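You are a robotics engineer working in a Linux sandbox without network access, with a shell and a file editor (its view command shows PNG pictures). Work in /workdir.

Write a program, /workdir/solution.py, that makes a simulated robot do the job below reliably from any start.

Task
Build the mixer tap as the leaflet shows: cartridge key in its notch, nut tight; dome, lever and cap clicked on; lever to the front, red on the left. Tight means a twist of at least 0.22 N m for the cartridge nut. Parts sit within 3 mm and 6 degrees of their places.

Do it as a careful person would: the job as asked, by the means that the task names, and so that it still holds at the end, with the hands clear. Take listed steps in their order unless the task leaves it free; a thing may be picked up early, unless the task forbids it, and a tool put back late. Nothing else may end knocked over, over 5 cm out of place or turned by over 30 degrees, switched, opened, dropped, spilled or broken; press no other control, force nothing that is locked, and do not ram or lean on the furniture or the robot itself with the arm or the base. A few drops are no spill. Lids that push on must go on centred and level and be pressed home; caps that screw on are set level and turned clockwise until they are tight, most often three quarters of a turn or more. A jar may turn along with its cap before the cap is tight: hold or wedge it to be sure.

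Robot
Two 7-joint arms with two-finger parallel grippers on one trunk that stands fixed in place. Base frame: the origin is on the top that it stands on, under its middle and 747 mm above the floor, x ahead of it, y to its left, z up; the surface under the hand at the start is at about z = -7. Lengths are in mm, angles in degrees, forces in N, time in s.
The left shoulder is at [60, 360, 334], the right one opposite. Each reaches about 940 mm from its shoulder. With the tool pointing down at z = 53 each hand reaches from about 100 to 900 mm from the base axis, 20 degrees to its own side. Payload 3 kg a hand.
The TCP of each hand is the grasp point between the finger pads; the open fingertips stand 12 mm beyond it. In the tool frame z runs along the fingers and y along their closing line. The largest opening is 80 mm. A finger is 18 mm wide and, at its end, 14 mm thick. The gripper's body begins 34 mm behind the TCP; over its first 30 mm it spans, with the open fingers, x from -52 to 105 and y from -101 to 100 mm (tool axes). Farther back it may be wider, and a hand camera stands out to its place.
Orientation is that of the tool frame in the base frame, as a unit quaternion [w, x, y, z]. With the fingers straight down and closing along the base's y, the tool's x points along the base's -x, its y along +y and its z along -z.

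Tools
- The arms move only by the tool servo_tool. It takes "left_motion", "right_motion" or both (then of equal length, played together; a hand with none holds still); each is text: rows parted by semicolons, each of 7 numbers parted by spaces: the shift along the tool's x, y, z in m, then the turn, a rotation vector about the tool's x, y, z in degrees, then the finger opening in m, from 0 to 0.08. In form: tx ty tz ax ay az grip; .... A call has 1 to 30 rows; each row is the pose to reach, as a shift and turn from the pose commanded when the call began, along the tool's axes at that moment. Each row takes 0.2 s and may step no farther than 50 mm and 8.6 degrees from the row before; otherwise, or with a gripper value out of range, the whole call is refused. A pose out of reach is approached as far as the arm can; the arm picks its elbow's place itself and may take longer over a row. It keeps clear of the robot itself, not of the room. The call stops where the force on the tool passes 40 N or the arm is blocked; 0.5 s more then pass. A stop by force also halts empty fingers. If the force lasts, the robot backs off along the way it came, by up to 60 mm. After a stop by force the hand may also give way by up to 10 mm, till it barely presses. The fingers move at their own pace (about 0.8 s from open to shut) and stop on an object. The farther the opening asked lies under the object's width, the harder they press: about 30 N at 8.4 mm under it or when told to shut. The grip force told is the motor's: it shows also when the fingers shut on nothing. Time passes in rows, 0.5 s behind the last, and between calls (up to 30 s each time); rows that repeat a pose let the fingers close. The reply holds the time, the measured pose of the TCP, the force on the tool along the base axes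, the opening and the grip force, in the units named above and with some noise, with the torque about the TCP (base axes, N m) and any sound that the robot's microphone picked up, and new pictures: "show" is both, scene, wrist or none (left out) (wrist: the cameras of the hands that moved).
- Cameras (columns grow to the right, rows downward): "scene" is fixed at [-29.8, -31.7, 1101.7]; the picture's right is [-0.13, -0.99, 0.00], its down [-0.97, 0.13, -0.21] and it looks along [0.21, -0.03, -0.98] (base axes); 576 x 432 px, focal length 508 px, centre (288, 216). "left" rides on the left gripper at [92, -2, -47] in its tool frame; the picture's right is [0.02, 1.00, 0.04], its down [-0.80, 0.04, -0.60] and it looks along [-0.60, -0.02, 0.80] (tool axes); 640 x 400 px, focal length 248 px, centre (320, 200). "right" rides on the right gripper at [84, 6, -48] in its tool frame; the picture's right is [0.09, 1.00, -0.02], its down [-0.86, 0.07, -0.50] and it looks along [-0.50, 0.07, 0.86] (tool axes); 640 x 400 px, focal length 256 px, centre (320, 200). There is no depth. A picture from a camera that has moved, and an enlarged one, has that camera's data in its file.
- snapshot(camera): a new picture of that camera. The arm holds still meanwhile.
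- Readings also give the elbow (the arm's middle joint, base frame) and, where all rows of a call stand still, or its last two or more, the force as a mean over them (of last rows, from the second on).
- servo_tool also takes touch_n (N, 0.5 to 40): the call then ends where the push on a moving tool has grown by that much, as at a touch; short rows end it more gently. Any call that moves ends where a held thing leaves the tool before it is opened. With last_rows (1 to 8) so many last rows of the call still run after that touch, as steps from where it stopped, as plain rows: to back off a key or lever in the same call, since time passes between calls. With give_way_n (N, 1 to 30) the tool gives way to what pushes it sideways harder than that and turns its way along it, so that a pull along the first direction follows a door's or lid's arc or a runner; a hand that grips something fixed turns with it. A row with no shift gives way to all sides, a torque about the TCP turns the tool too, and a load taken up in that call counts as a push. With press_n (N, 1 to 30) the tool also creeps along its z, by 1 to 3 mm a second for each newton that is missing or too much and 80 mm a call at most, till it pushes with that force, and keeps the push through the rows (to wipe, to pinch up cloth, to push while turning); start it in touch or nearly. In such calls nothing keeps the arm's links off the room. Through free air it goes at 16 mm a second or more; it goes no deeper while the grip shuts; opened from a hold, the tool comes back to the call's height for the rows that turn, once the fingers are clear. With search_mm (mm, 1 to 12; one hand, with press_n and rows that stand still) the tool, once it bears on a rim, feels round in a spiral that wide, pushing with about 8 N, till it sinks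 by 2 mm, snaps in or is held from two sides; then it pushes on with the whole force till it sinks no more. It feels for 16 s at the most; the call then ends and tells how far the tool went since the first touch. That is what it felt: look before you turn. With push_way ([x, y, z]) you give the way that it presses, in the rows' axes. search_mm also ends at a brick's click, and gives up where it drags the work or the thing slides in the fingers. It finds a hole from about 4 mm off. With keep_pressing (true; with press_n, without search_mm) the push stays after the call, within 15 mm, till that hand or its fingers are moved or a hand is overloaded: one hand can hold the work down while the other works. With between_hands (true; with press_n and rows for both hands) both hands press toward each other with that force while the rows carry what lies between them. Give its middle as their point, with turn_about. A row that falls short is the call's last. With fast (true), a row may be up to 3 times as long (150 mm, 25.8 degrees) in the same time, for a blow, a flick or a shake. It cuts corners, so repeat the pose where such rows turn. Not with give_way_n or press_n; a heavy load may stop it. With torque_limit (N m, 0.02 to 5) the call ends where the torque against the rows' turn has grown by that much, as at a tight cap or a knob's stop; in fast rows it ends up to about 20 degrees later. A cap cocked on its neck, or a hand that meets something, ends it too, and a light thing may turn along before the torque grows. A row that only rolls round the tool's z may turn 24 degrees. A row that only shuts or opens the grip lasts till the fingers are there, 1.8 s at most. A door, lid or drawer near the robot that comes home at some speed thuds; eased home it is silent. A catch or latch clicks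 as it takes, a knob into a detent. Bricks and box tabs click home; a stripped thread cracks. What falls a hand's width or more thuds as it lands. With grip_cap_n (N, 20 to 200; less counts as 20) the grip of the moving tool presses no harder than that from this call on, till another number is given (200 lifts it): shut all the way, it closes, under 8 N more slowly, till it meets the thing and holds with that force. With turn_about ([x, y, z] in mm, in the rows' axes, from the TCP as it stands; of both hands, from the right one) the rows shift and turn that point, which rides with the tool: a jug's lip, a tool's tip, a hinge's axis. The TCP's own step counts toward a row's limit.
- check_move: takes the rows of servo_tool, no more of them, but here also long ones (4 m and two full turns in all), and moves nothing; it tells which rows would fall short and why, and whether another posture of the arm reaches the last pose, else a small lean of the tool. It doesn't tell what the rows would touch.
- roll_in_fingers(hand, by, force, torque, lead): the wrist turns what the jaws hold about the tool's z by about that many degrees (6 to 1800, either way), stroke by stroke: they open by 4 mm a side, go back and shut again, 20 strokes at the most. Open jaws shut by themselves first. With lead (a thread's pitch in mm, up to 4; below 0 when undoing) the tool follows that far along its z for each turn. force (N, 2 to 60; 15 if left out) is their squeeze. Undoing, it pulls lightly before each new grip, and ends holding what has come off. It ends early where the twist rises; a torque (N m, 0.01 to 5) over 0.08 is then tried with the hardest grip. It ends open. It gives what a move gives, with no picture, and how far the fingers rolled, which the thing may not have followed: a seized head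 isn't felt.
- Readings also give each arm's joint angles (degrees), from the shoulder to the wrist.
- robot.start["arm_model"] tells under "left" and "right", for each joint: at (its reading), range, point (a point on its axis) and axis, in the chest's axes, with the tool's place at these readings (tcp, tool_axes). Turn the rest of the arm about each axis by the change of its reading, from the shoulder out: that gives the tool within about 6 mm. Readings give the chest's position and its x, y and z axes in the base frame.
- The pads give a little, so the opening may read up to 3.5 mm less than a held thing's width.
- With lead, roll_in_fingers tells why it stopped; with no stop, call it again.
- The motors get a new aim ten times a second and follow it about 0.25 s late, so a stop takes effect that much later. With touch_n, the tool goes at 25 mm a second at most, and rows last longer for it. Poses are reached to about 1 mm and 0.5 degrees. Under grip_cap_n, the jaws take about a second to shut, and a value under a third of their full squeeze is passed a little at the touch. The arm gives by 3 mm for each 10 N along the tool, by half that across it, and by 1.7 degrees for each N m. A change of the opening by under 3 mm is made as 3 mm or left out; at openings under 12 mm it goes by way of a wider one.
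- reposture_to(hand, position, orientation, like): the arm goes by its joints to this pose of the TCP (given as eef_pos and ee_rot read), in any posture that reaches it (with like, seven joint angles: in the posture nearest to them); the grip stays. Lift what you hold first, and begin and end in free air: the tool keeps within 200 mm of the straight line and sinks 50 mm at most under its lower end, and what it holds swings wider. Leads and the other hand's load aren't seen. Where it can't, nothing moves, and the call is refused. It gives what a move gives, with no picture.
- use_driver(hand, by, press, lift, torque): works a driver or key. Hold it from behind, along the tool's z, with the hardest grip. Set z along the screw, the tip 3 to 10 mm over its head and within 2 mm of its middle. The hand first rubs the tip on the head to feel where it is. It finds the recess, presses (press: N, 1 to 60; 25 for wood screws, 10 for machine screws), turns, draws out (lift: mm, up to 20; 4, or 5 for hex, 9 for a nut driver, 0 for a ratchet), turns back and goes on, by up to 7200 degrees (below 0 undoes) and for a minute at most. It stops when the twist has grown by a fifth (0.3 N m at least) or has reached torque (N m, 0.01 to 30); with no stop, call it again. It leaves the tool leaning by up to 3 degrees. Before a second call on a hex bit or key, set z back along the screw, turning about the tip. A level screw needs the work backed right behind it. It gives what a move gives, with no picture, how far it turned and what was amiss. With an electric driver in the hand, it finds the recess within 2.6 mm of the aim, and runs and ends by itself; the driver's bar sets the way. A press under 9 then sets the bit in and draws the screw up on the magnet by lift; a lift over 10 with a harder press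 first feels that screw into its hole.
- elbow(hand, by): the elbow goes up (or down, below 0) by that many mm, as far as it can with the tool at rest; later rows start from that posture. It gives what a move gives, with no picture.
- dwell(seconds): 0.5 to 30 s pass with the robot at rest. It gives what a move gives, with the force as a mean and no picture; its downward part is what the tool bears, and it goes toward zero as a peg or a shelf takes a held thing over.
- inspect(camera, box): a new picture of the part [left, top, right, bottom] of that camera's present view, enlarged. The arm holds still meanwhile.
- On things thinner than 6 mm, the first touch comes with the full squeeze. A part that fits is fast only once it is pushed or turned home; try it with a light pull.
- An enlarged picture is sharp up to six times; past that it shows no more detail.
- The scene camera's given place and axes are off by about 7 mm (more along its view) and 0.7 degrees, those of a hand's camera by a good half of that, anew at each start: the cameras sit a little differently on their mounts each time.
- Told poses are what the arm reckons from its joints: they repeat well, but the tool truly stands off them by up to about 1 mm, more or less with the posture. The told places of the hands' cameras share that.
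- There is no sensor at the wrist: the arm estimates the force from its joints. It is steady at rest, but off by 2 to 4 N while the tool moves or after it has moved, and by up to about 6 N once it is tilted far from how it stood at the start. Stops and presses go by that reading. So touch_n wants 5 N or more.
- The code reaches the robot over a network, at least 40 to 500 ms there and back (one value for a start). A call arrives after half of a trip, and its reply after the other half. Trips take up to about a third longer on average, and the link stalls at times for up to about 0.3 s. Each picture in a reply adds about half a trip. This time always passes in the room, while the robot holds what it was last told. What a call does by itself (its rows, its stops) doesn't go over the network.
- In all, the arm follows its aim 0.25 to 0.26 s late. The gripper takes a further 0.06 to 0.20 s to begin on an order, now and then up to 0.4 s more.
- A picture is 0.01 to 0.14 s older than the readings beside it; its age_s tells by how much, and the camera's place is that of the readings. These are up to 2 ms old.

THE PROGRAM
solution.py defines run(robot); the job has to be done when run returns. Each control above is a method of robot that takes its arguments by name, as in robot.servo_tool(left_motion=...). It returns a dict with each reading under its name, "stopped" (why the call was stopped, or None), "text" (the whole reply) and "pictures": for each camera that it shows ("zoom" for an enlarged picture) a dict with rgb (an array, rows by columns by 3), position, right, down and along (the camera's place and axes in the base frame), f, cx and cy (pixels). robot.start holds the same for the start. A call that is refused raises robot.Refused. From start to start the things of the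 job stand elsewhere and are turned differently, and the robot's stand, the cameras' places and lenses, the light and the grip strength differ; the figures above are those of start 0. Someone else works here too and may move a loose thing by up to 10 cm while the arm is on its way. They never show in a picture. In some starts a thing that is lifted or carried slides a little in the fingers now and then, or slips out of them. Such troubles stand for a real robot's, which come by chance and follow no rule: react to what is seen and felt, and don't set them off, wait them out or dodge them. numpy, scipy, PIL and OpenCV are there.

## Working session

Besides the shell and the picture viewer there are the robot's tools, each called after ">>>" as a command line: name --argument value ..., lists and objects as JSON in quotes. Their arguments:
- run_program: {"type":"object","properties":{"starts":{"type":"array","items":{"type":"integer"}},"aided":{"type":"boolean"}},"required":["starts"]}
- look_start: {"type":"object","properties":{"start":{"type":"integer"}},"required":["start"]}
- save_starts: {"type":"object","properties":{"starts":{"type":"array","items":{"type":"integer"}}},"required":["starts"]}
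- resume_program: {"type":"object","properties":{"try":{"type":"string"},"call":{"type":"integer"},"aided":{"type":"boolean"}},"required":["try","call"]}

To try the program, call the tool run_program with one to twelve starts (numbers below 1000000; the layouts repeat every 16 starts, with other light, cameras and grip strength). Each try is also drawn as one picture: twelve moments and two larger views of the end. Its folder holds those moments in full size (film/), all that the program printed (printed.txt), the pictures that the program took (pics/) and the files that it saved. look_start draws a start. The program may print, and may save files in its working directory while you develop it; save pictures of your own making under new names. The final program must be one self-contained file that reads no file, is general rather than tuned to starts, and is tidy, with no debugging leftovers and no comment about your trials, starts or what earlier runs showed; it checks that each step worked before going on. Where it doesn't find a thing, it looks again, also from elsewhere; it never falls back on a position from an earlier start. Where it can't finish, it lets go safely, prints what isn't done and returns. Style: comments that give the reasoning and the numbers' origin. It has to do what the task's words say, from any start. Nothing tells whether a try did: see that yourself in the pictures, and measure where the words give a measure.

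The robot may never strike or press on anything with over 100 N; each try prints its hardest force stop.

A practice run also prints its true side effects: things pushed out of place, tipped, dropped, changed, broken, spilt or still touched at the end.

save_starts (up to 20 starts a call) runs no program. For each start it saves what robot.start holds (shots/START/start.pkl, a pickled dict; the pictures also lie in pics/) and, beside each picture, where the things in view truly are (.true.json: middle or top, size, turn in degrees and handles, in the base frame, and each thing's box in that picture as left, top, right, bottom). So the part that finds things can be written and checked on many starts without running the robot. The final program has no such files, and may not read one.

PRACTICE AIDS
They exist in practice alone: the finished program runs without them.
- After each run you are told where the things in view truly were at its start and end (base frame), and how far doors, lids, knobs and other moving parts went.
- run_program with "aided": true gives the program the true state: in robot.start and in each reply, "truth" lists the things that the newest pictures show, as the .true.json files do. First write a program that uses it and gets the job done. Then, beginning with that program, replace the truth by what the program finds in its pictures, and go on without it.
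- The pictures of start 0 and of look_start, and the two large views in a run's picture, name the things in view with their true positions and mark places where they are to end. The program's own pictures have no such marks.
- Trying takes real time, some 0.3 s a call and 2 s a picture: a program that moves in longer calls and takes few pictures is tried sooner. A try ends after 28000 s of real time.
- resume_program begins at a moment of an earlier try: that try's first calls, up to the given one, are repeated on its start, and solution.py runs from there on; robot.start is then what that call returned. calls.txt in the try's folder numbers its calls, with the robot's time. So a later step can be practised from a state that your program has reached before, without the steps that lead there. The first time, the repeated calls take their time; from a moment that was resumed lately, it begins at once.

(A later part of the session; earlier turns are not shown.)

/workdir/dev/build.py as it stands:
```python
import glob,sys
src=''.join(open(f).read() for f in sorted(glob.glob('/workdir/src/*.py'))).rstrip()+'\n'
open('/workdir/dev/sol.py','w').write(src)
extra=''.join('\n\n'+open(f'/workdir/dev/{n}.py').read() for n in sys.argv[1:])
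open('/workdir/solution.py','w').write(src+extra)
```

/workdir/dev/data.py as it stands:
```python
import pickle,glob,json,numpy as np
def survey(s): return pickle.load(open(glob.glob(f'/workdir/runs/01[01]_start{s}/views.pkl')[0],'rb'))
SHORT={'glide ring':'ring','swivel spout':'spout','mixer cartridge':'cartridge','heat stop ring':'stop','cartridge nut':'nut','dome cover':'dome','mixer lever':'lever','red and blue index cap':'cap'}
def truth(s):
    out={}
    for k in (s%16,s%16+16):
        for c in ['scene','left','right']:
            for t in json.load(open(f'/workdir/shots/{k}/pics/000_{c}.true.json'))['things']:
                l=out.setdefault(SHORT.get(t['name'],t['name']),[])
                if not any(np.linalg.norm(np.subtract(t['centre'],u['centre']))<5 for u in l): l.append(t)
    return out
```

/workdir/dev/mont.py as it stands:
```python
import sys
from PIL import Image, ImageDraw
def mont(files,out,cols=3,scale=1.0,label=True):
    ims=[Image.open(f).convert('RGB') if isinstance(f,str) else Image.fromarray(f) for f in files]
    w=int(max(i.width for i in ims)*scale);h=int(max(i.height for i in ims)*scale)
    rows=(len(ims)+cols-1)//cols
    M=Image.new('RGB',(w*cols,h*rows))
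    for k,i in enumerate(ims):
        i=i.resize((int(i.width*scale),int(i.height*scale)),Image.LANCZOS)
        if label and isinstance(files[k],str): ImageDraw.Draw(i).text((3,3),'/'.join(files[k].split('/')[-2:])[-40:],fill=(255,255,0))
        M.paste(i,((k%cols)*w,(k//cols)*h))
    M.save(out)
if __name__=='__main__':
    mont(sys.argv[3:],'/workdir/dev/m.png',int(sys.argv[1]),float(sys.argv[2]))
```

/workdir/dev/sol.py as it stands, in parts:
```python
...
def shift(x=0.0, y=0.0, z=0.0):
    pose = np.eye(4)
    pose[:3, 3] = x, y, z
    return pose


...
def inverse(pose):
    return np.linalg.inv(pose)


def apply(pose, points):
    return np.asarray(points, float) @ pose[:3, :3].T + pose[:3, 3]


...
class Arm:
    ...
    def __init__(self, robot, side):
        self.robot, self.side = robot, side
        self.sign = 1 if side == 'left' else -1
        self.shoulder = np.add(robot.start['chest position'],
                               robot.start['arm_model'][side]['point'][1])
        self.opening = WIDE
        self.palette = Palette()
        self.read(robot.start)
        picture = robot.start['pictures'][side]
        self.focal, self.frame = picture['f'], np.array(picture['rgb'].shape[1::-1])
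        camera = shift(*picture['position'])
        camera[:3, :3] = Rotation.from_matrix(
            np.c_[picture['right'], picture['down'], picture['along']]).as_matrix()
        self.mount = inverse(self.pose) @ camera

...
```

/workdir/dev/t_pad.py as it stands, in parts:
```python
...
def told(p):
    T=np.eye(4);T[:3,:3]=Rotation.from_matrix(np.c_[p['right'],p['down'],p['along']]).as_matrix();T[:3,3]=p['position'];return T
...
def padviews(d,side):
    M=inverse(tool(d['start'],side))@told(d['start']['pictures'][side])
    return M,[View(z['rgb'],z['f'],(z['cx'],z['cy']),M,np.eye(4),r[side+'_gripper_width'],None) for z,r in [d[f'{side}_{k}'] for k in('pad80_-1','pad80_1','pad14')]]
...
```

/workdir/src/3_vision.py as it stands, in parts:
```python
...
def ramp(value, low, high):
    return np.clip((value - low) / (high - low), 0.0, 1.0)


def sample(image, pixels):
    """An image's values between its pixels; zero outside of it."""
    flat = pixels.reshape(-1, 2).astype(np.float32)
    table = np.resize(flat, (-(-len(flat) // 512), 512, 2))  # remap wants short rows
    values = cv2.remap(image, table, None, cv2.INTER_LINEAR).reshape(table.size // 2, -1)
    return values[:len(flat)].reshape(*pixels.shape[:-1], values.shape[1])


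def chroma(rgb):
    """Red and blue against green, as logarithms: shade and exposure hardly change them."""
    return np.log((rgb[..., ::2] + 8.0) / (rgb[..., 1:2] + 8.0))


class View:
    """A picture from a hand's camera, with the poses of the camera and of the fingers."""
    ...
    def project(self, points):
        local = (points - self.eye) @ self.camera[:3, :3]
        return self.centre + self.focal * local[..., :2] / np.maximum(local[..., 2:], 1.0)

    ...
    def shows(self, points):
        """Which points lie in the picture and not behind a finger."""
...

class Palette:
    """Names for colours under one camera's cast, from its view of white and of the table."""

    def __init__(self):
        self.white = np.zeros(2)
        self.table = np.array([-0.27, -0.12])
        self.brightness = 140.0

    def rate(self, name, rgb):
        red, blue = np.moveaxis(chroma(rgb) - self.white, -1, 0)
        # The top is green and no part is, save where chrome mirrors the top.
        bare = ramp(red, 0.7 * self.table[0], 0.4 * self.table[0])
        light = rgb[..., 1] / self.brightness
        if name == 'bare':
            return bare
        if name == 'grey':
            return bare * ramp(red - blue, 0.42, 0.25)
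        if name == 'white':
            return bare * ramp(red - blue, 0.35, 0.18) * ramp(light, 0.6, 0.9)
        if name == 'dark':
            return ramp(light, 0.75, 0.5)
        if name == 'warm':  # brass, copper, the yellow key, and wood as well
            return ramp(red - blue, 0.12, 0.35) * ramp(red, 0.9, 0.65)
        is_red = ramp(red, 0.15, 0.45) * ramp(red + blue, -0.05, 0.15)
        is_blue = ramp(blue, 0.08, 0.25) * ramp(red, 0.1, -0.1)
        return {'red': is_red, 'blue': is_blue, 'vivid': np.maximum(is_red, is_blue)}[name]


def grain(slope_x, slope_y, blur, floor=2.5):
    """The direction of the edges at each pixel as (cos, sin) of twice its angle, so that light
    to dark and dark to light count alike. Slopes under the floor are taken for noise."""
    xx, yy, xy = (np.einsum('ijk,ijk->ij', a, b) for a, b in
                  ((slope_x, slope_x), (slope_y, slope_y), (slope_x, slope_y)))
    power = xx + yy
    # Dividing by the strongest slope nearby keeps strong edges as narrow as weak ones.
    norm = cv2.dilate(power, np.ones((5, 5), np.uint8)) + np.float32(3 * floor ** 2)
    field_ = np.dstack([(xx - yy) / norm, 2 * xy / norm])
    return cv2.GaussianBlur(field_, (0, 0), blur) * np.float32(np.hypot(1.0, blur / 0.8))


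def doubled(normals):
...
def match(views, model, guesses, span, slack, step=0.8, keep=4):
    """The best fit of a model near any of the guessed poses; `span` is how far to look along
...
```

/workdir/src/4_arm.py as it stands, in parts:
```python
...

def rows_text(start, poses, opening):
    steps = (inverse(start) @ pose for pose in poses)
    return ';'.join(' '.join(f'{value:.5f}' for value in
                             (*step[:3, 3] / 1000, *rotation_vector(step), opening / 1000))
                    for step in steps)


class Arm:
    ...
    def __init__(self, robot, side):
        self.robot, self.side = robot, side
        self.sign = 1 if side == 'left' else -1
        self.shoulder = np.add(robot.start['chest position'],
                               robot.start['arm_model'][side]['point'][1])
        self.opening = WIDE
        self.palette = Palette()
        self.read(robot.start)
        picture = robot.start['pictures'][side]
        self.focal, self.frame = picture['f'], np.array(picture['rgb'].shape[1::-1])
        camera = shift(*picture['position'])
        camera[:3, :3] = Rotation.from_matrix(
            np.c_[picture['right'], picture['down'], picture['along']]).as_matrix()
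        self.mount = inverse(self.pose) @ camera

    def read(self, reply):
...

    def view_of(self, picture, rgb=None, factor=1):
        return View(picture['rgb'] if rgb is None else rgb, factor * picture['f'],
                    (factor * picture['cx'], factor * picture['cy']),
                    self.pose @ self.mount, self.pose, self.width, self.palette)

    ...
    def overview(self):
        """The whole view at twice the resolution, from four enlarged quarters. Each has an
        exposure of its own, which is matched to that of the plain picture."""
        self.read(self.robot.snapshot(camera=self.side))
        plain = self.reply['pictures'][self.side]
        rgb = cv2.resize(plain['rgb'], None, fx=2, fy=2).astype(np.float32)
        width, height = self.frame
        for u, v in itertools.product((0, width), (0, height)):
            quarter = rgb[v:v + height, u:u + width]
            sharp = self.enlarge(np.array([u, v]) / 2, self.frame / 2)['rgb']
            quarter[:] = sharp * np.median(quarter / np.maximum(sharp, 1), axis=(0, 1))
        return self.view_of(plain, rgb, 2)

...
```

>>> run_program --starts '[0,1,2,3,4,5,6,7]' --aided true

```text
start 0: the program crashed; ended at 9 s after 5 calls; force stops 0; side effects: none; picture: runs/012_start0/film.png
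truly, at the start (base frame, mm): glide ring middle [143.0, 162.0, 14.0], turned 75.0 degrees; swivel spout middle [254.0, -89.0, 15.0], turned 94.0 degrees; glide ring middle [133.0, 87.0, 14.0], turned 57.0 degrees; mixer cartridge middle [397.0, -410.0, 23.0], turned 81.0 degrees; heat stop ring middle [122.0, 15.0, 15.0], turned 27.0 degrees; cartridge nut middle [88.0, -243.0, 1.0], turned 18.0 degrees; dome cover middle [400.0, -118.0, 6.0], turned -6.0 degrees; mixer lever middle [229.0, -579.0, 9.0], turned -13.0 degrees; red and blue index cap middle [223.0, -201.0, -1.0], turned 89.0 degrees; leaflet middle [543.0, -262.0, 125.0], turned -90.0 degrees; tap grease carton middle [610.0, 271.0, 12.0], turned -104.0 degrees; pipe clips carton middle [583.0, -650.0, 26.0], turned -92.0 degrees
truly, at the end (base frame, mm): glide ring middle [143.0, 162.0, 14.0], turned 75.0 degrees; swivel spout middle [254.0, -89.0, 15.0], turned 94.0 degrees; glide ring middle [133.0, 87.0, 14.0], turned 57.0 degrees; mixer cartridge middle [397.0, -410.0, 23.0], turned 81.0 degrees; heat stop ring middle [122.0, 15.0, 15.0], turned 27.0 degrees; cartridge nut middle [88.0, -243.0, 1.0], turned 18.0 degrees; dome cover middle [400.0, -118.0, 6.0], turned -6.0 degrees; mixer lever middle [229.0, -579.0, 9.0], turned -13.0 degrees; red and blue index cap middle [223.0, -201.0, -1.0], turned 89.0 degrees; leaflet middle [543.0, -262.0, 125.0], turned -90.0 degrees
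Traceback (most recent call last):
  File "solution.py", line 637, in run
    V,P,q=a.calibrate();print(a.side,P[:3,3].round(1),round(q,2),a.joints.round())
          ~~~~~~~~~~~^^
  File "solution.py", line 617, in calibrate
    view = self.look(apply(self.pose, (0, 45 * side, 2)), 21)
  File "solution.py", line 595, in look
    return self.view_of(self.enlarge(np.clip(middle - size / 2, 0, self.frame - size).round(), size))
                        ~~~~~~~~~~~~^^^^^^^^^^^^^^^^^^^^^^^^^^^^^^^^^^^^^^^^^^^^^^^^^^^^^^^^^^^^^^^^
  File "solution.py", line 585, in enlarge
    self.read(self.robot.inspect(camera=self.side, box=box))
    ~~~~~~~~~^^^^^^^^^^^^^^^^^^^^^^^^^^^^^^^^^^^^^^^^^^^^^^^
  File "solution.py", line 517, in read
    w, *xyz = reply[self.side + '_ee_rot']
              ~~~~~^^^^^^^^^^^^^^^^^^^^^^^
KeyError: 'left_ee_rot'

start 1: the program crashed; ended at 11 s after 5 calls; force stops 0; side effects: none; picture: runs/012_start1/film.png
truly, at the start (base frame, mm): glide ring middle [209.0, 197.0, 17.0], turned 118.0 degrees; swivel spout middle [233.0, -141.0, 19.0], turned 42.0 degrees; glide ring middle [257.0, 147.0, 17.0], turned 146.0 degrees; mixer cartridge middle [477.0, -407.0, 27.0], turned -20.0 degrees; heat stop ring middle [308.0, 96.0, 18.0], turned 13.0 degrees; cartridge nut middle [381.0, -442.0, 5.0], turned -75.0 degrees; dome cover middle [440.0, -151.0, 10.0], turned -160.0 degrees; mixer lever middle [475.0, -337.0, 13.0], turned -122.0 degrees; red and blue index cap middle [291.0, -222.0, 3.0], turned 74.0 degrees; leaflet middle [642.0, -59.0, 129.0], turned -77.0 degrees; tap grease carton middle [553.0, 464.0, 16.0], turned -68.0 degrees; tap parts board middle [289.0, 177.0, 12.0], turned -45.0 degrees
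truly, at the end (base frame, mm): glide ring middle [209.0, 197.0, 17.0], turned 118.0 degrees; swivel spout middle [233.0, -141.0, 19.0], turned 42.0 degrees; glide ring middle [257.0, 147.0, 17.0], turned 146.0 degrees; mixer cartridge middle [477.0, -407.0, 27.0], turned -20.0 degrees; heat stop ring middle [308.0, 96.0, 18.0], turned 13.0 degrees; cartridge nut middle [381.0, -442.0, 5.0], turned -75.0 degrees; dome cover middle [440.0, -151.0, 10.0], turned -160.0 degrees; mixer lever middle [475.0, -337.0, 13.0], turned -122.0 degrees; red and blue index cap middle [291.0, -222.0, 3.0], turned 74.0 degrees
Traceback (most recent call last):
  File "solution.py", line 637, in run
    V,P,q=a.calibrate();print(a.side,P[:3,3].round(1),round(q,2),a.joints.round())
          ~~~~~~~~~~~^^
  File "solution.py", line 617, in calibrate
    view = self.look(apply(self.pose, (0, 45 * side, 2)), 21)
  File "solution.py", line 595, in look
    return self.view_of(self.enlarge(np.clip(middle - size / 2, 0, self.frame - size).round(), size))
                        ~~~~~~~~~~~~^^^^^^^^^^^^^^^^^^^^^^^^^^^^^^^^^^^^^^^^^^^^^^^^^^^^^^^^^^^^^^^^
  File "solution.py", line 585, in enlarge
    self.read(self.robot.inspect(camera=self.side, box=box))
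    ~~~~~~~~~^^^^^^^^^^^^^^^^^^^^^^^^^^^^^^^^^^^^^^^^^^^^^^^
  File "solution.py", line 517, in read
    w, *xyz = reply[self.side + '_ee_rot']
              ~~~~~^^^^^^^^^^^^^^^^^^^^^^^
KeyError: 'left_ee_rot'

start 2: the program crashed; ended at 8 s after 5 calls; force stops 0; side effects: none; picture: runs/012_start2/film.png
truly, at the start (base frame, mm): glide ring middle [144.0, 197.0, 12.0], turned 117.0 degrees; swivel spout middle [380.0, 102.0, 14.0], turned 28.0 degrees; glide ring middle [168.0, 128.0, 12.0], turned 119.0 degrees; mixer cartridge middle [198.0, -442.0, 22.0], turned 63.0 degrees; heat stop ring middle [190.0, 58.0, 13.0], turned 44.0 degrees; cartridge nut middle [269.0, -197.0, 0.0], turned -160.0 degrees; dome cover middle [443.0, -161.0, 5.0], turned 159.0 degrees; mixer lever middle [387.0, -352.0, 8.0], turned 52.0 degrees; red and blue index cap middle [278.0, -61.0, -2.0], turned 20.0 degrees; leaflet middle [624.0, 17.0, 124.0], turned -83.0 degrees; tap grease carton middle [661.0, 508.0, 11.0], turned -129.0 degrees
truly, at the end (base frame, mm): glide ring middle [144.0, 197.0, 12.0], turned 117.0 degrees; swivel spout middle [380.0, 102.0, 14.0], turned 28.0 degrees; glide ring middle [168.0, 128.0, 12.0], turned 119.0 degrees; mixer cartridge middle [198.0, -442.0, 22.0], turned 63.0 degrees; heat stop ring middle [190.0, 58.0, 13.0], turned 44.0 degrees; cartridge nut middle [269.0, -197.0, 0.0], turned -160.0 degrees; dome cover middle [443.0, -161.0, 5.0], turned 159.0 degrees; mixer lever middle [387.0, -352.0, 8.0], turned 52.0 degrees; red and blue index cap middle [278.0, -61.0, -2.0], turned 20.0 degrees
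Traceback (most recent call last):
  File "solution.py", line 637, in run
    V,P,q=a.calibrate();print(a.side,P[:3,3].round(1),round(q,2),a.joints.round())
          ~~~~~~~~~~~^^
  File "solution.py", line 617, in calibrate
    view = self.look(apply(self.pose, (0, 45 * side, 2)), 21)
  File "solution.py", line 595, in look
    return self.view_of(self.enlarge(np.clip(middle - size / 2, 0, self.frame - size).round(), size))
                        ~~~~~~~~~~~~^^^^^^^^^^^^^^^^^^^^^^^^^^^^^^^^^^^^^^^^^^^^^^^^^^^^^^^^^^^^^^^^
  File "solution.py", line 585, in enlarge
    self.read(self.robot.inspect(camera=self.side, box=box))
    ~~~~~~~~~^^^^^^^^^^^^^^^^^^^^^^^^^^^^^^^^^^^^^^^^^^^^^^^
  File "solution.py", line 517, in read
    w, *xyz = reply[self.side + '_ee_rot']
              ~~~~~^^^^^^^^^^^^^^^^^^^^^^^
KeyError: 'left_ee_rot'

start 3: the program crashed; ended at 9 s after 5 calls; force stops 0; side effects: none; picture: runs/012_start3/film.png
truly, at the start (base frame, mm): glide ring middle [110.0, 145.0, 18.0], turned -100.0 degrees; swivel spout middle [100.0, -92.0, 21.0], turned 95.0 degrees; glide ring middle [120.0, 79.0, 18.0], turned 116.0 degrees; mixer cartridge middle [460.0, -168.0, 30.0], turned -54.0 degrees; heat stop ring middle [129.0, 15.0, 19.0], turned -119.0 degrees; cartridge nut middle [443.0, -284.0, 7.0], turned 60.0 degrees; dome cover middle [108.0, -209.0, 12.0], turned -155.0 degrees; mixer lever middle [299.0, -371.0, 15.0], turned -78.0 degrees; red and blue index cap middle [386.0, -356.0, 5.0], turned -128.0 degrees; leaflet middle [608.0, -85.0, 131.0], turned -81.0 degrees; pipe clips carton middle [677.0, -570.0, 35.0], turned -108.0 degrees
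truly, at the end (base frame, mm): glide ring middle [110.0, 145.0, 18.0], turned -100.0 degrees; swivel spout middle [100.0, -92.0, 21.0], turned 95.0 degrees; glide ring middle [120.0, 79.0, 18.0], turned 116.0 degrees; mixer cartridge middle [460.0, -168.0, 30.0], turned -54.0 degrees; heat stop ring middle [129.0, 15.0, 19.0], turned -119.0 degrees; cartridge nut middle [443.0, -284.0, 7.0], turned 60.0 degrees; dome cover middle [108.0, -209.0, 12.0], turned -155.0 degrees; mixer lever middle [299.0, -371.0, 15.0], turned -78.0 degrees; red and blue index cap middle [386.0, -356.0, 5.0], turned -128.0 degrees
Traceback (most recent call last):
  File "solution.py", line 637, in run
    V,P,q=a.calibrate();print(a.side,P[:3,3].round(1),round(q,2),a.joints.round())
          ~~~~~~~~~~~^^
  File "solution.py", line 617, in calibrate
    view = self.look(apply(self.pose, (0, 45 * side, 2)), 21)
  File "solution.py", line 595, in look
    return self.view_of(self.enlarge(np.clip(middle - size / 2, 0, self.frame - size).round(), size))
                        ~~~~~~~~~~~~^^^^^^^^^^^^^^^^^^^^^^^^^^^^^^^^^^^^^^^^^^^^^^^^^^^^^^^^^^^^^^^^
  File "solution.py", line 585, in enlarge
    self.read(self.robot.inspect(camera=self.side, box=box))
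    ~~~~~~~~~^^^^^^^^^^^^^^^^^^^^^^^^^^^^^^^^^^^^^^^^^^^^^^^
  File "solution.py", line 517, in read
    w, *xyz = reply[self.side + '_ee_rot']
              ~~~~~^^^^^^^^^^^^^^^^^^^^^^^
KeyError: 'left_ee_rot'

start 4: the program crashed; ended at 8 s after 5 calls; force stops 0; side effects: none; picture: runs/012_start4/film.png
truly, at the start (base frame, mm): glide ring middle [254.0, 324.0, 19.0], turned 95.0 degrees; swivel spout middle [189.0, 147.0, 22.0], turned 10.0 degrees; glide ring middle [264.0, 256.0, 19.0], turned 96.0 degrees; mixer cartridge middle [208.0, -196.0, 30.0], turned 70.0 degrees; heat stop ring middle [275.0, 192.0, 20.0], turned 99.0 degrees; cartridge nut middle [273.0, -11.0, 8.0], turned -143.0 degrees; dome cover middle [382.0, -224.0, 13.0], turned -60.0 degrees; mixer lever middle [323.0, -89.0, 16.0], turned -7.0 degrees; red and blue index cap middle [250.0, 54.0, 6.0], turned -109.0 degrees; leaflet middle [636.0, 32.0, 132.0], turned -68.0 degrees; tap parts board middle [312.0, 265.0, 15.0], turned -81.0 degrees; tap grease carton middle [571.0, 615.0, 20.0], turned -129.0 degrees
truly, at the end (base frame, mm): glide ring middle [254.0, 324.0, 19.0], turned 95.0 degrees; swivel spout middle [189.0, 147.0, 22.0], turned 10.0 degrees; glide ring middle [264.0, 256.0, 19.0], turned 96.0 degrees; mixer cartridge middle [208.0, -196.0, 30.0], turned 70.0 degrees; heat stop ring middle [275.0, 192.0, 20.0], turned 99.0 degrees; cartridge nut middle [273.0, -11.0, 8.0], turned -143.0 degrees; dome cover middle [382.0, -224.0, 13.0], turned -60.0 degrees; mixer lever middle [323.0, -89.0, 16.0], turned -7.0 degrees; red and blue index cap middle [250.0, 54.0, 6.0], turned -109.0 degrees
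Traceback (most recent call last):
  File "solution.py", line 637, in run
    V,P,q=a.calibrate();print(a.side,P[:3,3].round(1),round(q,2),a.joints.round())
          ~~~~~~~~~~~^^
  File "solution.py", line 617, in calibrate
    view = self.look(apply(self.pose, (0, 45 * side, 2)), 21)
  File "solution.py", line 595, in look
    return self.view_of(self.enlarge(np.clip(middle - size / 2, 0, self.frame - size).round(), size))
                        ~~~~~~~~~~~~^^^^^^^^^^^^^^^^^^^^^^^^^^^^^^^^^^^^^^^^^^^^^^^^^^^^^^^^^^^^^^^^
  File "solution.py", line 585, in enlarge
    self.read(self.robot.inspect(camera=self.side, box=box))
    ~~~~~~~~~^^^^^^^^^^^^^^^^^^^^^^^^^^^^^^^^^^^^^^^^^^^^^^^
  File "solution.py", line 517, in read
    w, *xyz = reply[self.side + '_ee_rot']
              ~~~~~^^^^^^^^^^^^^^^^^^^^^^^
KeyError: 'left_ee_rot'

start 5: the program crashed; ended at 8 s after 5 calls; force stops 0; side effects: none; picture: runs/012_start5/film.png
truly, at the start (base frame, mm): glide ring middle [249.0, 262.0, 13.0], turned 73.0 degrees; swivel spout middle [369.0, 202.0, 21.0], turned 127.0 degrees; glide ring middle [242.0, 192.0, 13.0], turned 82.0 degrees; mixer cartridge middle [524.0, -239.0, 25.0], turned 79.0 degrees; heat stop ring middle [237.0, 117.0, 14.0], turned 86.0 degrees; cartridge nut middle [216.0, -193.0, 2.0], turned 78.0 degrees; dome cover middle [257.0, -375.0, 7.0], turned 96.0 degrees; mixer lever middle [441.0, -6.0, 10.0], turned -81.0 degrees; red and blue index cap middle [482.0, -129.0, -1.0], turned 64.0 degrees; leaflet middle [617.0, 25.0, 126.0], turned -83.0 degrees; tap grease carton middle [595.0, 450.0, 13.0], turned -90.0 degrees; tap parts board middle [284.0, 186.0, 9.0], turned -94.0 degrees; pipe clips carton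 middle [731.0, -581.0, 28.0], turned -38.0 degrees
truly, at the end (base frame, mm): glide ring middle [249.0, 262.0, 13.0], turned 73.0 degrees; swivel spout middle [369.0, 202.0, 21.0], turned 127.0 degrees; glide ring middle [242.0, 192.0, 13.0], turned 82.0 degrees; mixer cartridge middle [524.0, -239.0, 25.0], turned 79.0 degrees; heat stop ring middle [237.0, 117.0, 14.0], turned 86.0 degrees; cartridge nut middle [216.0, -193.0, 2.0], turned 78.0 degrees; dome cover middle [257.0, -375.0, 7.0], turned 96.0 degrees; mixer lever middle [441.0, -6.0, 10.0], turned -81.0 degrees; red and blue index cap middle [482.0, -129.0, -1.0], turned 64.0 degrees
Traceback (most recent call last):
  File "solution.py", line 637, in run
    V,P,q=a.calibrate();print(a.side,P[:3,3].round(1),round(q,2),a.joints.round())
          ~~~~~~~~~~~^^
  File "solution.py", line 617, in calibrate
    view = self.look(apply(self.pose, (0, 45 * side, 2)), 21)
  File "solution.py", line 595, in look
    return self.view_of(self.enlarge(np.clip(middle - size / 2, 0, self.frame - size).round(), size))
                        ~~~~~~~~~~~~^^^^^^^^^^^^^^^^^^^^^^^^^^^^^^^^^^^^^^^^^^^^^^^^^^^^^^^^^^^^^^^^
  File "solution.py", line 585, in enlarge
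    self.read(self.robot.inspect(camera=self.side, box=box))
    ~~~~~~~~~^^^^^^^^^^^^^^^^^^^^^^^^^^^^^^^^^^^^^^^^^^^^^^^
  File "solution.py", line 517, in read
    w, *xyz = reply[self.side + '_ee_rot']
              ~~~~~^^^^^^^^^^^^^^^^^^^^^^^
KeyError: 'left_ee_rot'

start 6: the program crashed; ended at 9 s after 5 calls; force stops 0; side effects: none; picture: runs/012_start6/film.png
truly, at the start (base frame, mm): glide ring middle [348.0, 361.0, 20.0], turned 101.0 degrees; swivel spout middle [239.0, 124.0, 20.0], turned 86.0 degrees; glide ring middle [351.0, 294.0, 20.0], turned 92.0 degrees; mixer cartridge middle [197.0, 40.0, 28.0], turned -177.0 degrees; heat stop ring middle [352.0, 228.0, 21.0], turned 40.0 degrees; cartridge nut middle [236.0, 4.0, 6.0], turned -56.0 degrees; dome cover middle [146.0, -37.0, 11.0], turned 85.0 degrees; mixer lever middle [285.0, -236.0, 14.0], turned 18.0 degrees; red and blue index cap middle [268.0, -334.0, 4.0], turned -133.0 degrees; leaflet middle [549.0, -107.0, 130.0], turned -101.0 degrees; tap parts board middle [393.0, 295.0, 15.0], turned -89.0 degrees; tap grease carton middle [735.0, 533.0, 19.0], turned -158.0 degrees
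truly, at the end (base frame, mm): glide ring middle [348.0, 361.0, 20.0], turned 101.0 degrees; swivel spout middle [239.0, 124.0, 20.0], turned 86.0 degrees; glide ring middle [351.0, 294.0, 20.0], turned 92.0 degrees; mixer cartridge middle [197.0, 40.0, 28.0], turned -177.0 degrees; heat stop ring middle [352.0, 228.0, 21.0], turned 40.0 degrees; cartridge nut middle [236.0, 4.0, 6.0], turned -56.0 degrees; dome cover middle [146.0, -37.0, 11.0], turned 85.0 degrees; mixer lever middle [285.0, -236.0, 14.0], turned 18.0 degrees; red and blue index cap middle [268.0, -334.0, 4.0], turned -133.0 degrees; leaflet middle [549.0, -107.0, 130.0], turned -101.0 degrees
Traceback (most recent call last):
  File "solution.py", line 637, in run
    V,P,q=a.calibrate();print(a.side,P[:3,3].round(1),round(q,2),a.joints.round())
          ~~~~~~~~~~~^^
  File "solution.py", line 617, in calibrate
    view = self.look(apply(self.pose, (0, 45 * side, 2)), 21)
  File "solution.py", line 595, in look
    return self.view_of(self.enlarge(np.clip(middle - size / 2, 0, self.frame - size).round(), size))
                        ~~~~~~~~~~~~^^^^^^^^^^^^^^^^^^^^^^^^^^^^^^^^^^^^^^^^^^^^^^^^^^^^^^^^^^^^^^^^
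  File "solution.py", line 585, in enlarge
    self.read(self.robot.inspect(camera=self.side, box=box))
    ~~~~~~~~~^^^^^^^^^^^^^^^^^^^^^^^^^^^^^^^^^^^^^^^^^^^^^^^
  File "solution.py", line 517, in read
    w, *xyz = reply[self.side + '_ee_rot']
              ~~~~~^^^^^^^^^^^^^^^^^^^^^^^
KeyError: 'left_ee_rot'

start 7: the program crashed; ended at 8 s after 5 calls; force stops 0; side effects: none; picture: runs/012_start7/film.png
truly, at the start (base frame, mm): glide ring middle [257.0, 355.0, 16.0], turned -76.0 degrees; swivel spout middle [442.0, 228.0, 18.0], turned -23.0 degrees; glide ring middle [273.0, 283.0, 16.0], turned -84.0 degrees; mixer cartridge middle [116.0, 13.0, 26.0], turned -77.0 degrees; heat stop ring middle [292.0, 216.0, 17.0], turned -76.0 degrees; cartridge nut middle [428.0, -11.0, 3.0], turned 63.0 degrees; dome cover middle [369.0, -434.0, 8.0], turned -116.0 degrees; mixer lever middle [187.0, -68.0, 11.0], turned 165.0 degrees; red and blue index cap middle [222.0, -253.0, 1.0], turned -120.0 degrees; leaflet middle [622.0, -27.0, 127.0], turned -89.0 degrees; tap parts board middle [320.0, 296.0, 11.0], turned -76.0 degrees
truly, at the end (base frame, mm): glide ring middle [257.0, 355.0, 16.0], turned -76.0 degrees; swivel spout middle [442.0, 228.0, 18.0], turned -23.0 degrees; glide ring middle [273.0, 283.0, 16.0], turned -84.0 degrees; mixer cartridge middle [116.0, 13.0, 26.0], turned -77.0 degrees; heat stop ring middle [292.0, 216.0, 17.0], turned -76.0 degrees; cartridge nut middle [428.0, -11.0, 3.0], turned 63.0 degrees; dome cover middle [369.0, -434.0, 8.0], turned -116.0 degrees; mixer lever middle [187.0, -68.0, 11.0], turned 165.0 degrees; red and blue index cap middle [222.0, -253.0, 1.0], turned -120.0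 degrees
Traceback (most recent call last):
  File "solution.py", line 637, in run
    V,P,q=a.calibrate();print(a.side,P[:3,3].round(1),round(q,2),a.joints.round())
          ~~~~~~~~~~~^^
  File "solution.py", line 617, in calibrate
    view = self.look(apply(self.pose, (0, 45 * side, 2)), 21)
  File "solution.py", line 595, in look
    return self.view_of(self.enlarge(np.clip(middle - size / 2, 0, self.frame - size).round(), size))
                        ~~~~~~~~~~~~^^^^^^^^^^^^^^^^^^^^^^^^^^^^^^^^^^^^^^^^^^^^^^^^^^^^^^^^^^^^^^^^
  File "solution.py", line 585, in enlarge
    self.read(self.robot.inspect(camera=self.side, box=box))
    ~~~~~~~~~^^^^^^^^^^^^^^^^^^^^^^^^^^^^^^^^^^^^^^^^^^^^^^^
  File "solution.py", line 517, in read
    w, *xyz = reply[self.side + '_ee_rot']
              ~~~~~^^^^^^^^^^^^^^^^^^^^^^^
KeyError: 'left_ee_rot'
```

```bash
cd /workdir && python - <<'E'
s=open('src/4_arm.py').read()
s=s.replace('''        camera = shift(*picture['position'])
        camera[:3, :3] = Rotation.from_matrix(
            np.c_[picture['right'], picture['down'], picture['along']]).as_matrix()
        self.mount = inverse(self.pose) @ camera
''','''        self.mount = self.told_mount = inverse(self.pose) @ told_camera(picture)
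''')
s=s.replace('''def rows_text(''','''def told_camera(picture):
    camera = shift(*picture['position'])
    camera[:3, :3] = Rotation.from_matrix(
        np.c_[picture['right'], picture['down'], picture['along']]).as_matrix()
    return camera


def rows_text(''')
s=s.replace('''    def view_of(self, picture, rgb=None, factor=1):
''','''    def view_of(self, picture, rgb=None, factor=1):
        self.pose = told_camera(picture) @ inverse(self.told_mount)
''')
s=s.replace('''        self.read(self.robot.inspect(camera=self.side, box=box))
        return self.reply['pictures']['zoom']''','''        return self.robot.inspect(camera=self.side, box=box)['pictures']['zoom']''')
s=s.replace('''        self.read(self.robot.snapshot(camera=self.side))
        plain = self.reply['pictures'][self.side]''','''        plain = self.robot.snapshot(camera=self.side)['pictures'][self.side]''')
open('src/4_arm.py','w').write(s)
E
cat > dev/guard.py <<'E'
_run=run
def run(robot):
    import traceback
    try: _run(robot)
    except Exception as e:
        open('crash.txt','w').write(traceback.format_exc());print('CRASH',repr(e)[:200],traceback.extract_tb(e.__traceback__)[-1].lineno)
E
python dev/build.py x_survey guard; rm -rf runs/012*
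```

```text
(no output)
```

>>> run_program --starts '[0]' --aided true

```text
start 0: the program ran to its end; ended at 23 s after 24 calls; force stops 0; side effects: none; picture: runs/013_start0/film.png
truly, at the start (base frame, mm): glide ring middle [143.0, 162.0, 14.0], turned 75.0 degrees; swivel spout middle [254.0, -89.0, 15.0], turned 94.0 degrees; glide ring middle [133.0, 87.0, 14.0], turned 57.0 degrees; mixer cartridge middle [397.0, -410.0, 23.0], turned 81.0 degrees; heat stop ring middle [122.0, 15.0, 15.0], turned 27.0 degrees; cartridge nut middle [88.0, -243.0, 1.0], turned 18.0 degrees; dome cover middle [400.0, -118.0, 6.0], turned -6.0 degrees; mixer lever middle [229.0, -579.0, 9.0], turned -13.0 degrees; red and blue index cap middle [223.0, -201.0, -1.0], turned 89.0 degrees; leaflet middle [543.0, -262.0, 125.0], turned -90.0 degrees; tap grease carton middle [610.0, 271.0, 12.0], turned -104.0 degrees; pipe clips carton middle [583.0, -650.0, 26.0], turned -92.0 degrees
truly, at the end (base frame, mm): glide ring middle [143.0, 162.0, 14.0], turned 75.0 degrees; swivel spout middle [254.0, -89.0, 15.0], turned 94.0 degrees; glide ring middle [133.0, 87.0, 14.0], turned 57.0 degrees; mixer cartridge middle [397.0, -410.0, 23.0], turned 81.0 degrees; heat stop ring middle [122.0, 15.0, 15.0], turned 27.0 degrees; cartridge nut middle [88.0, -243.0, 1.0], turned 18.0 degrees; dome cover middle [400.0, -118.0, 6.0], turned -6.0 degrees; mixer lever middle [229.0, -579.0, 9.0], turned -13.0 degrees; red and blue index cap middle [223.0, -201.0, -1.0], turned 89.0 degrees; leaflet middle [543.0, -262.0, 125.0], turned -90.0 degrees
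left [5.4 2.1 0.1] 1.0 [ 13. -13.   2. 106.  10. 118.  17.]
right [ 0.5  2.8 -2.7] 1.0 [  4. -13.  10. 106.  10. 119.  15.]
```

```bash
cd /workdir && python - <<'E'
import pickle,sys;sys.path.insert(0,'dev')
from mont import mont
d=pickle.load(open('runs/013_start0/views.pkl','rb'))
mont([d['left']['rgb'][::-1,::-1].copy(),d['right']['rgb'][::-1,::-1].copy()],'dev/m.png',1,1.0)
print(d['left']['camera'][:3,3],d['left']['camera'][:3,2])
E
```

```text
[352.39127582 225.92915964 588.09213542] [ 0.07184897 -0.01752204 -0.9972616 ]
```

View /workdir/dev/m.png

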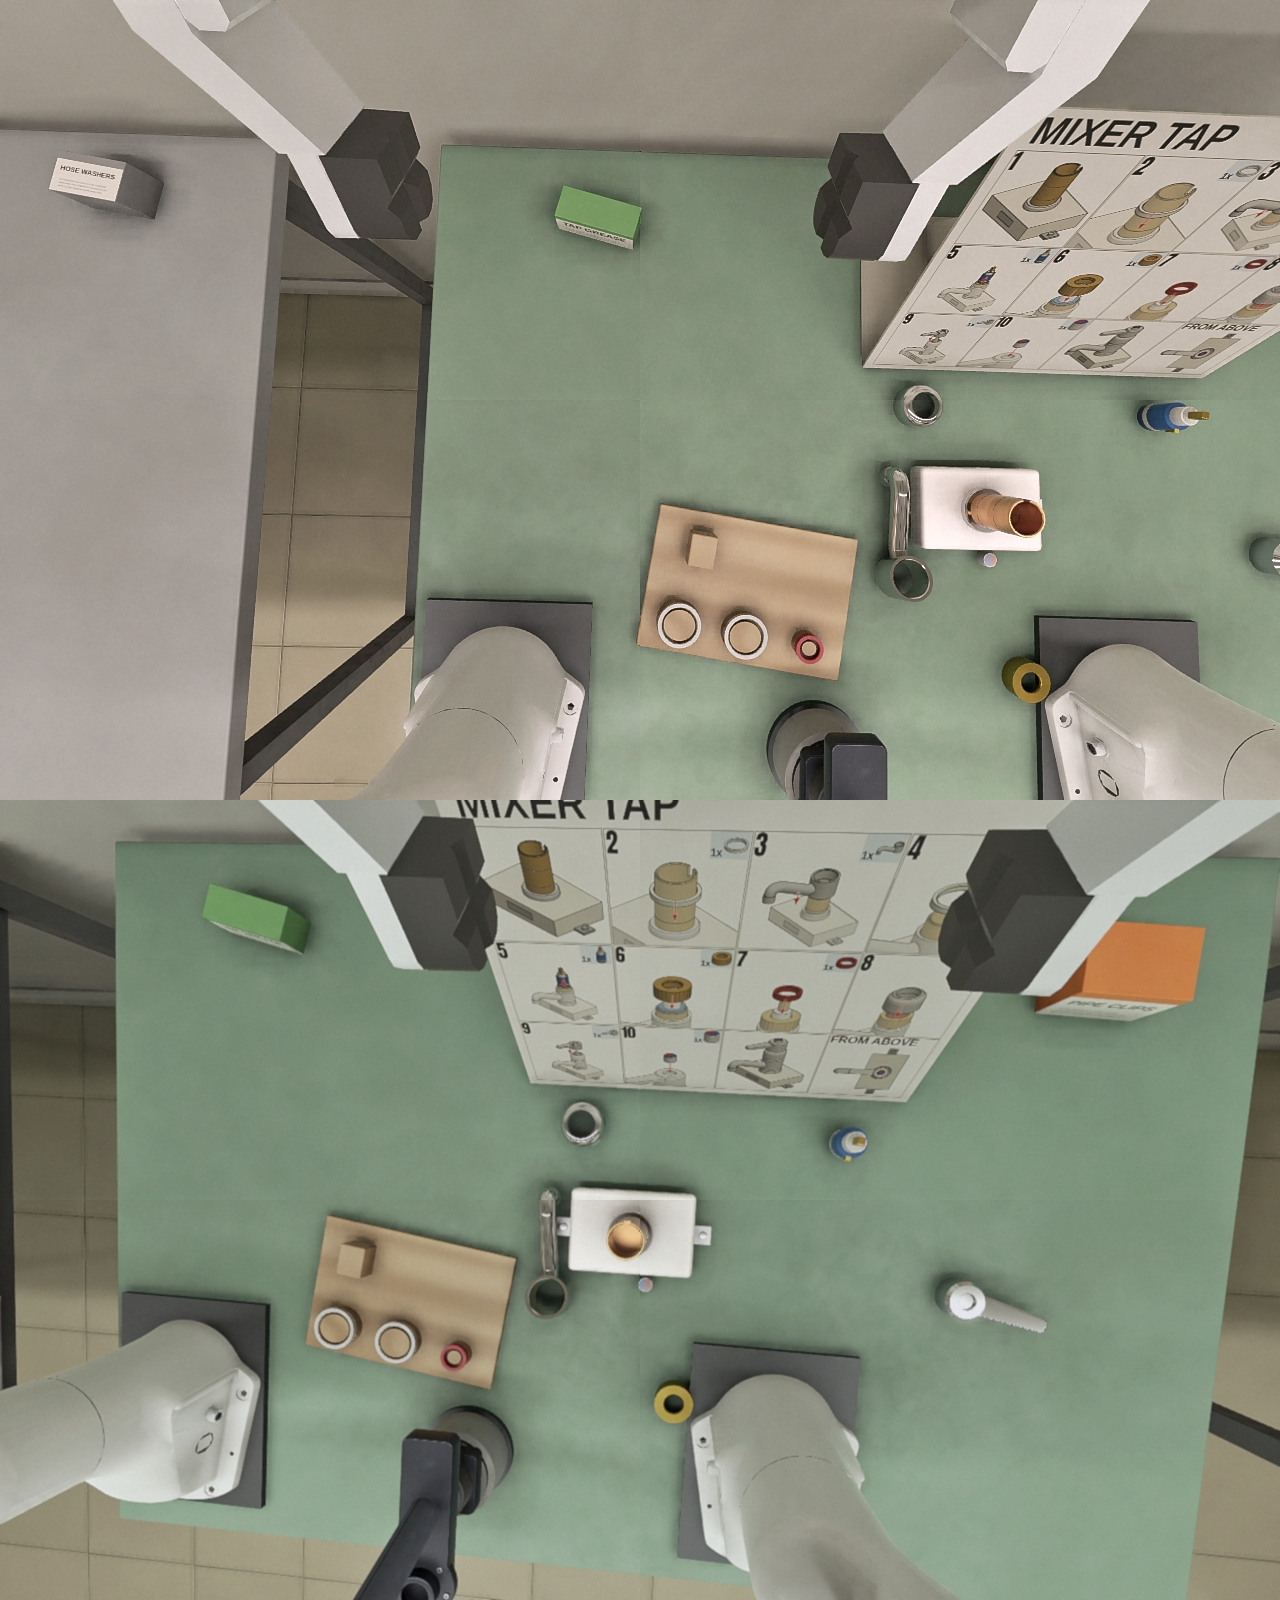

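```bash
cd /workdir && cat > dev/mkdata.py <<'E'
import sys; sys.path.insert(0,'dev')
from t_pad import *
out={}
for s in range(16,32):
    d=survey(s);o={}
    for side in('left','right'):
        M,V=padviews(d,side)
        P,q=match(V,Pads,[np.eye(4)],(12,10,15),(20,20,20,2,2,2),step=1.2);mount=inverse(P)@M
        rgb=np.zeros((800,1280,3),np.float32);T={}
        for k,(z,r) in d.items() if 0 else [(k,v) for k,v in d.items() if k.startswith(side+'_t')]:
            T[int(640-z['cx'])//640,int(400-z['cy'])//400]=z['rgb'].astype(np.float32);f=z['f'];tl=told(z)@inverse(M)
        T[1,0]*=np.median(T[0,0][:,-2:]/np.maximum(T[1,0][:,:2],1));T[0,1]*=np.median(T[0,0][-2:]/np.maximum(T[0,1][:2],1));T[1,1]*=np.median(T[0,1][:,-2:]/np.maximum(T[1,1][:,:2],1))
        for (i,j),t in T.items(): rgb[j*400:j*400+400,i*640:i*640+640]=t
        o[side]=dict(rgb=np.clip(rgb,0,255).astype(np.uint8),focal=f,centre=(640,400),camera=tl@mount,tool=tl,opening=80.)
    out[s]=o
out[0]={k:v for k,v in pickle.load(open('runs/013_start0/views.pkl','rb')).items() if k in('left','right')}
pickle.dump(out,open('dev/surveys.pkl','wb'))
print(out[16]['left']['camera'].round(2),out[16]['right']['camera'][:3,3])
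for s,o in out.items():
  l=[]
  for side,p in o.items():
    v=View(**p,palette=None)
    pts=np.array([(9,sg*(40+12),z) for sg in(1,-1) for z in range(-4,8,2)])
    w=sample(v.image,v.project(apply(v.tool,pts)))
    g=np.stack(np.meshgrid(np.arange(200,480,10.),np.arange(-400,400,10.),[-5]),-1).reshape(-1,3);g=g[v.shows(g)]
    t=sample(v.image,v.project(g));W=np.median(chroma(w),0)
    l.append((W.round(2).tolist(),int(np.median(w)),(np.median(chroma(t),0)-W).round(2).tolist(),int(np.median(t[:,1]))))
  print(s,*[' '.join('%5.2f'%x for x in a[0]+a[2])+' %d %d |'%(a[1],a[3]) for a in l])
E
python dev/mkdata.py
```

```text
[[-7.0000e-02  9.9000e-01  1.4000e-01  3.4332e+02]
 [ 1.0000e+00  6.0000e-02  4.0000e-02  2.0852e+02]
 [ 3.0000e-02  1.5000e-01 -9.9000e-01  4.7197e+02]
 [ 0.0000e+00  0.0000e+00  0.0000e+00  1.0000e+00]] [ 344.05627124 -241.28562564  466.21086997]
16 -0.04  0.02 -0.15 -0.15 220 173 | -0.06  0.02 -0.16 -0.15 217 174 |
17  0.06  0.04 -0.13 -0.10 223 145 |  0.05  0.04 -0.13 -0.10 203 126 |
18  0.03 -0.04 -0.16 -0.14 230 154 |  0.00 -0.03 -0.16 -0.14 233 157 |
19 -0.08  0.03 -0.11 -0.12 220 170 | -0.03  0.02 -0.11 -0.12 222 177 |
20 -0.01 -0.10 -0.17 -0.16 204 151 | -0.05 -0.08 -0.17 -0.16 219 159 |
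21  0.05 -0.01 -0.11 -0.07 211 159 |  0.00  0.01 -0.11 -0.07 232 180 |
22 -0.01 -0.06 -0.13 -0.11 217 181 | -0.05 -0.05 -0.13 -0.11 211 181 |
23  0.00 -0.00 -0.11 -0.14 255 169 | -0.04 -0.00 -0.12 -0.11 230 148 |
24  0.02 -0.08 -0.11 -0.09 206 154 |  0.02 -0.07 -0.11 -0.09 204 152 |
25 -0.03 -0.00 -0.12 -0.10 206 134 |  0.00 -0.02 -0.12 -0.10 232 159 |
26 -0.03  0.01 -0.13 -0.08 229 146 | -0.00 -0.02 -0.13 -0.07 215 142 |
27 -0.03  0.01 -0.14 -0.04 225 172 | -0.06  0.04 -0.13 -0.03 193 152 |
28  0.06  0.05 -0.15 -0.10 209 159 |  0.05  0.05 -0.15 -0.09 212 161 |
29 -0.02 -0.08 -0.11 -0.13 160 124 |  0.02 -0.09 -0.12 -0.12 225 172 |
30 -0.02 -0.07 -0.15 -0.05 207 173 | -0.02 -0.07 -0.14 -0.05 204 167 |
31 -0.07 -0.02 -0.16 -0.10 215 168 | -0.05 -0.02 -0.16 -0.10 205 154 |
0  0.03 -0.02 -0.12 -0.14 214 147 | -0.02 -0.02 -0.12 -0.14 205 141 |
```

```bash
cd /workdir && python - <<'E'
s=open('src/3_vision.py').read()
i=s.index('class Palette');j=s.index('def grain')
s=s[:i]+'''class Palette:
    """Names for colours under one camera's cast."""

    def __init__(self, view):
        """Takes white from the fingers' light sides, and the top's green from the bulk of it."""
        sides = np.array([(9, side * (view.opening / 2 + 12), z)
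                          for side in (1, -1) for z in range(-4, 8)])
        white = sample(view.image, view.project(apply(view.tool, sides)))
        self.white = np.median(chroma(white), axis=0)
        top = np.mgrid[150:450:10, -400:400:10, 0:1].reshape(3, -1).T
        top = sample(view.image, view.project(top[view.shows(top)]))
        self.green = np.median(chroma(top), axis=0) - self.white
        self.brightness = np.median(top[:, 1])

    def rate(self, name, rgb):
        """How well colours fit a name, from 0 to 1."""
        tint = chroma(rgb) - self.white
        red, blue = np.moveaxis(tint, -1, 0)
        # The top's green deepens in shadows. No part is green, save where chrome mirrors it.
        depth = np.clip(tint @ self.green / (self.green @ self.green), 0.9, 2.0)
        off = np.linalg.norm(tint - depth[..., None] * self.green, axis=-1) / depth
        other = ramp(off / np.linalg.norm(self.green), 0.3, 0.6)
        light = rgb[..., 1] / self.brightness
        if name == 'other':
            return other
        if name == 'green':
            return 1 - other
        if name == 'grey':
            return other * ramp(np.hypot(red, blue), 0.32, 0.2)
        if name == 'white':
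            return other * ramp(np.hypot(red, blue), 0.22, 0.12) * ramp(light, 0.6, 0.9)
        if name == 'dark':
            return ramp(light, 0.75, 0.5)
        if name == 'warm':  # brass, copper, the yellow key, and wood as well
            return ramp(red - blue, 0.12, 0.3) * ramp(red + blue, 0.3, 0.1)
        is_red = ramp(red, 0.12, 0.35) * ramp(red + blue, 0.05, 0.25)
        is_blue = ramp(blue, 0.05, 0.2) * ramp(red, 0.1, -0.05)
        return {'red': is_red, 'blue': is_blue, 'vivid': np.maximum(is_red, is_blue)}[name]


'''+s[j:]
open('src/3_vision.py','w').write(s)
s=open('src/2_shapes.py').read().replace("'bare'","'other'");open('src/2_shapes.py','w').write(s)
s=open('src/4_arm.py').read().replace("self.palette = Palette()","self.palette = None");open('src/4_arm.py','w').write(s)
E
python dev/build.py; cat >> dev/data.py <<'E'
_S={}
def views(s):
    import sol
    if not _S: _S.update(pickle.load(open('/workdir/dev/surveys.pkl','rb')))
    V=[sol.View(**p,palette=None) for p in _S[s].values()]
    for v in V: v.palette=sol.Palette(v)
    return V
E
python - <<'E'
import sys;sys.path.insert(0,'dev')
from sol import *;from data import *;from mont import mont
ims=[]
for s,k in((21,0),(27,1)):
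    v=views(s)[k];r=lambda n:v.palette.rate(n,v.image)
    o=r('other');c=np.dstack([o*.4]*3)+r('white')[...,None]*.6;c=c*(1-r('warm')[...,None])+r('warm')[...,None]*[1,.8,0];c=c*(1-r('red')[...,None])+r('red')[...,None]*[1,0,0];c=c*(1-r('blue')[...,None])+r('blue')[...,None]*[0,0,1]
    ims+=[v.image.astype(np.uint8)[::-1,::-1].copy(),(np.clip(c,0,1)*255).astype(np.uint8)[::-1,::-1].copy()]
mont(ims,'dev/m.png',2,.7)
E
```

```text
(no output)
```

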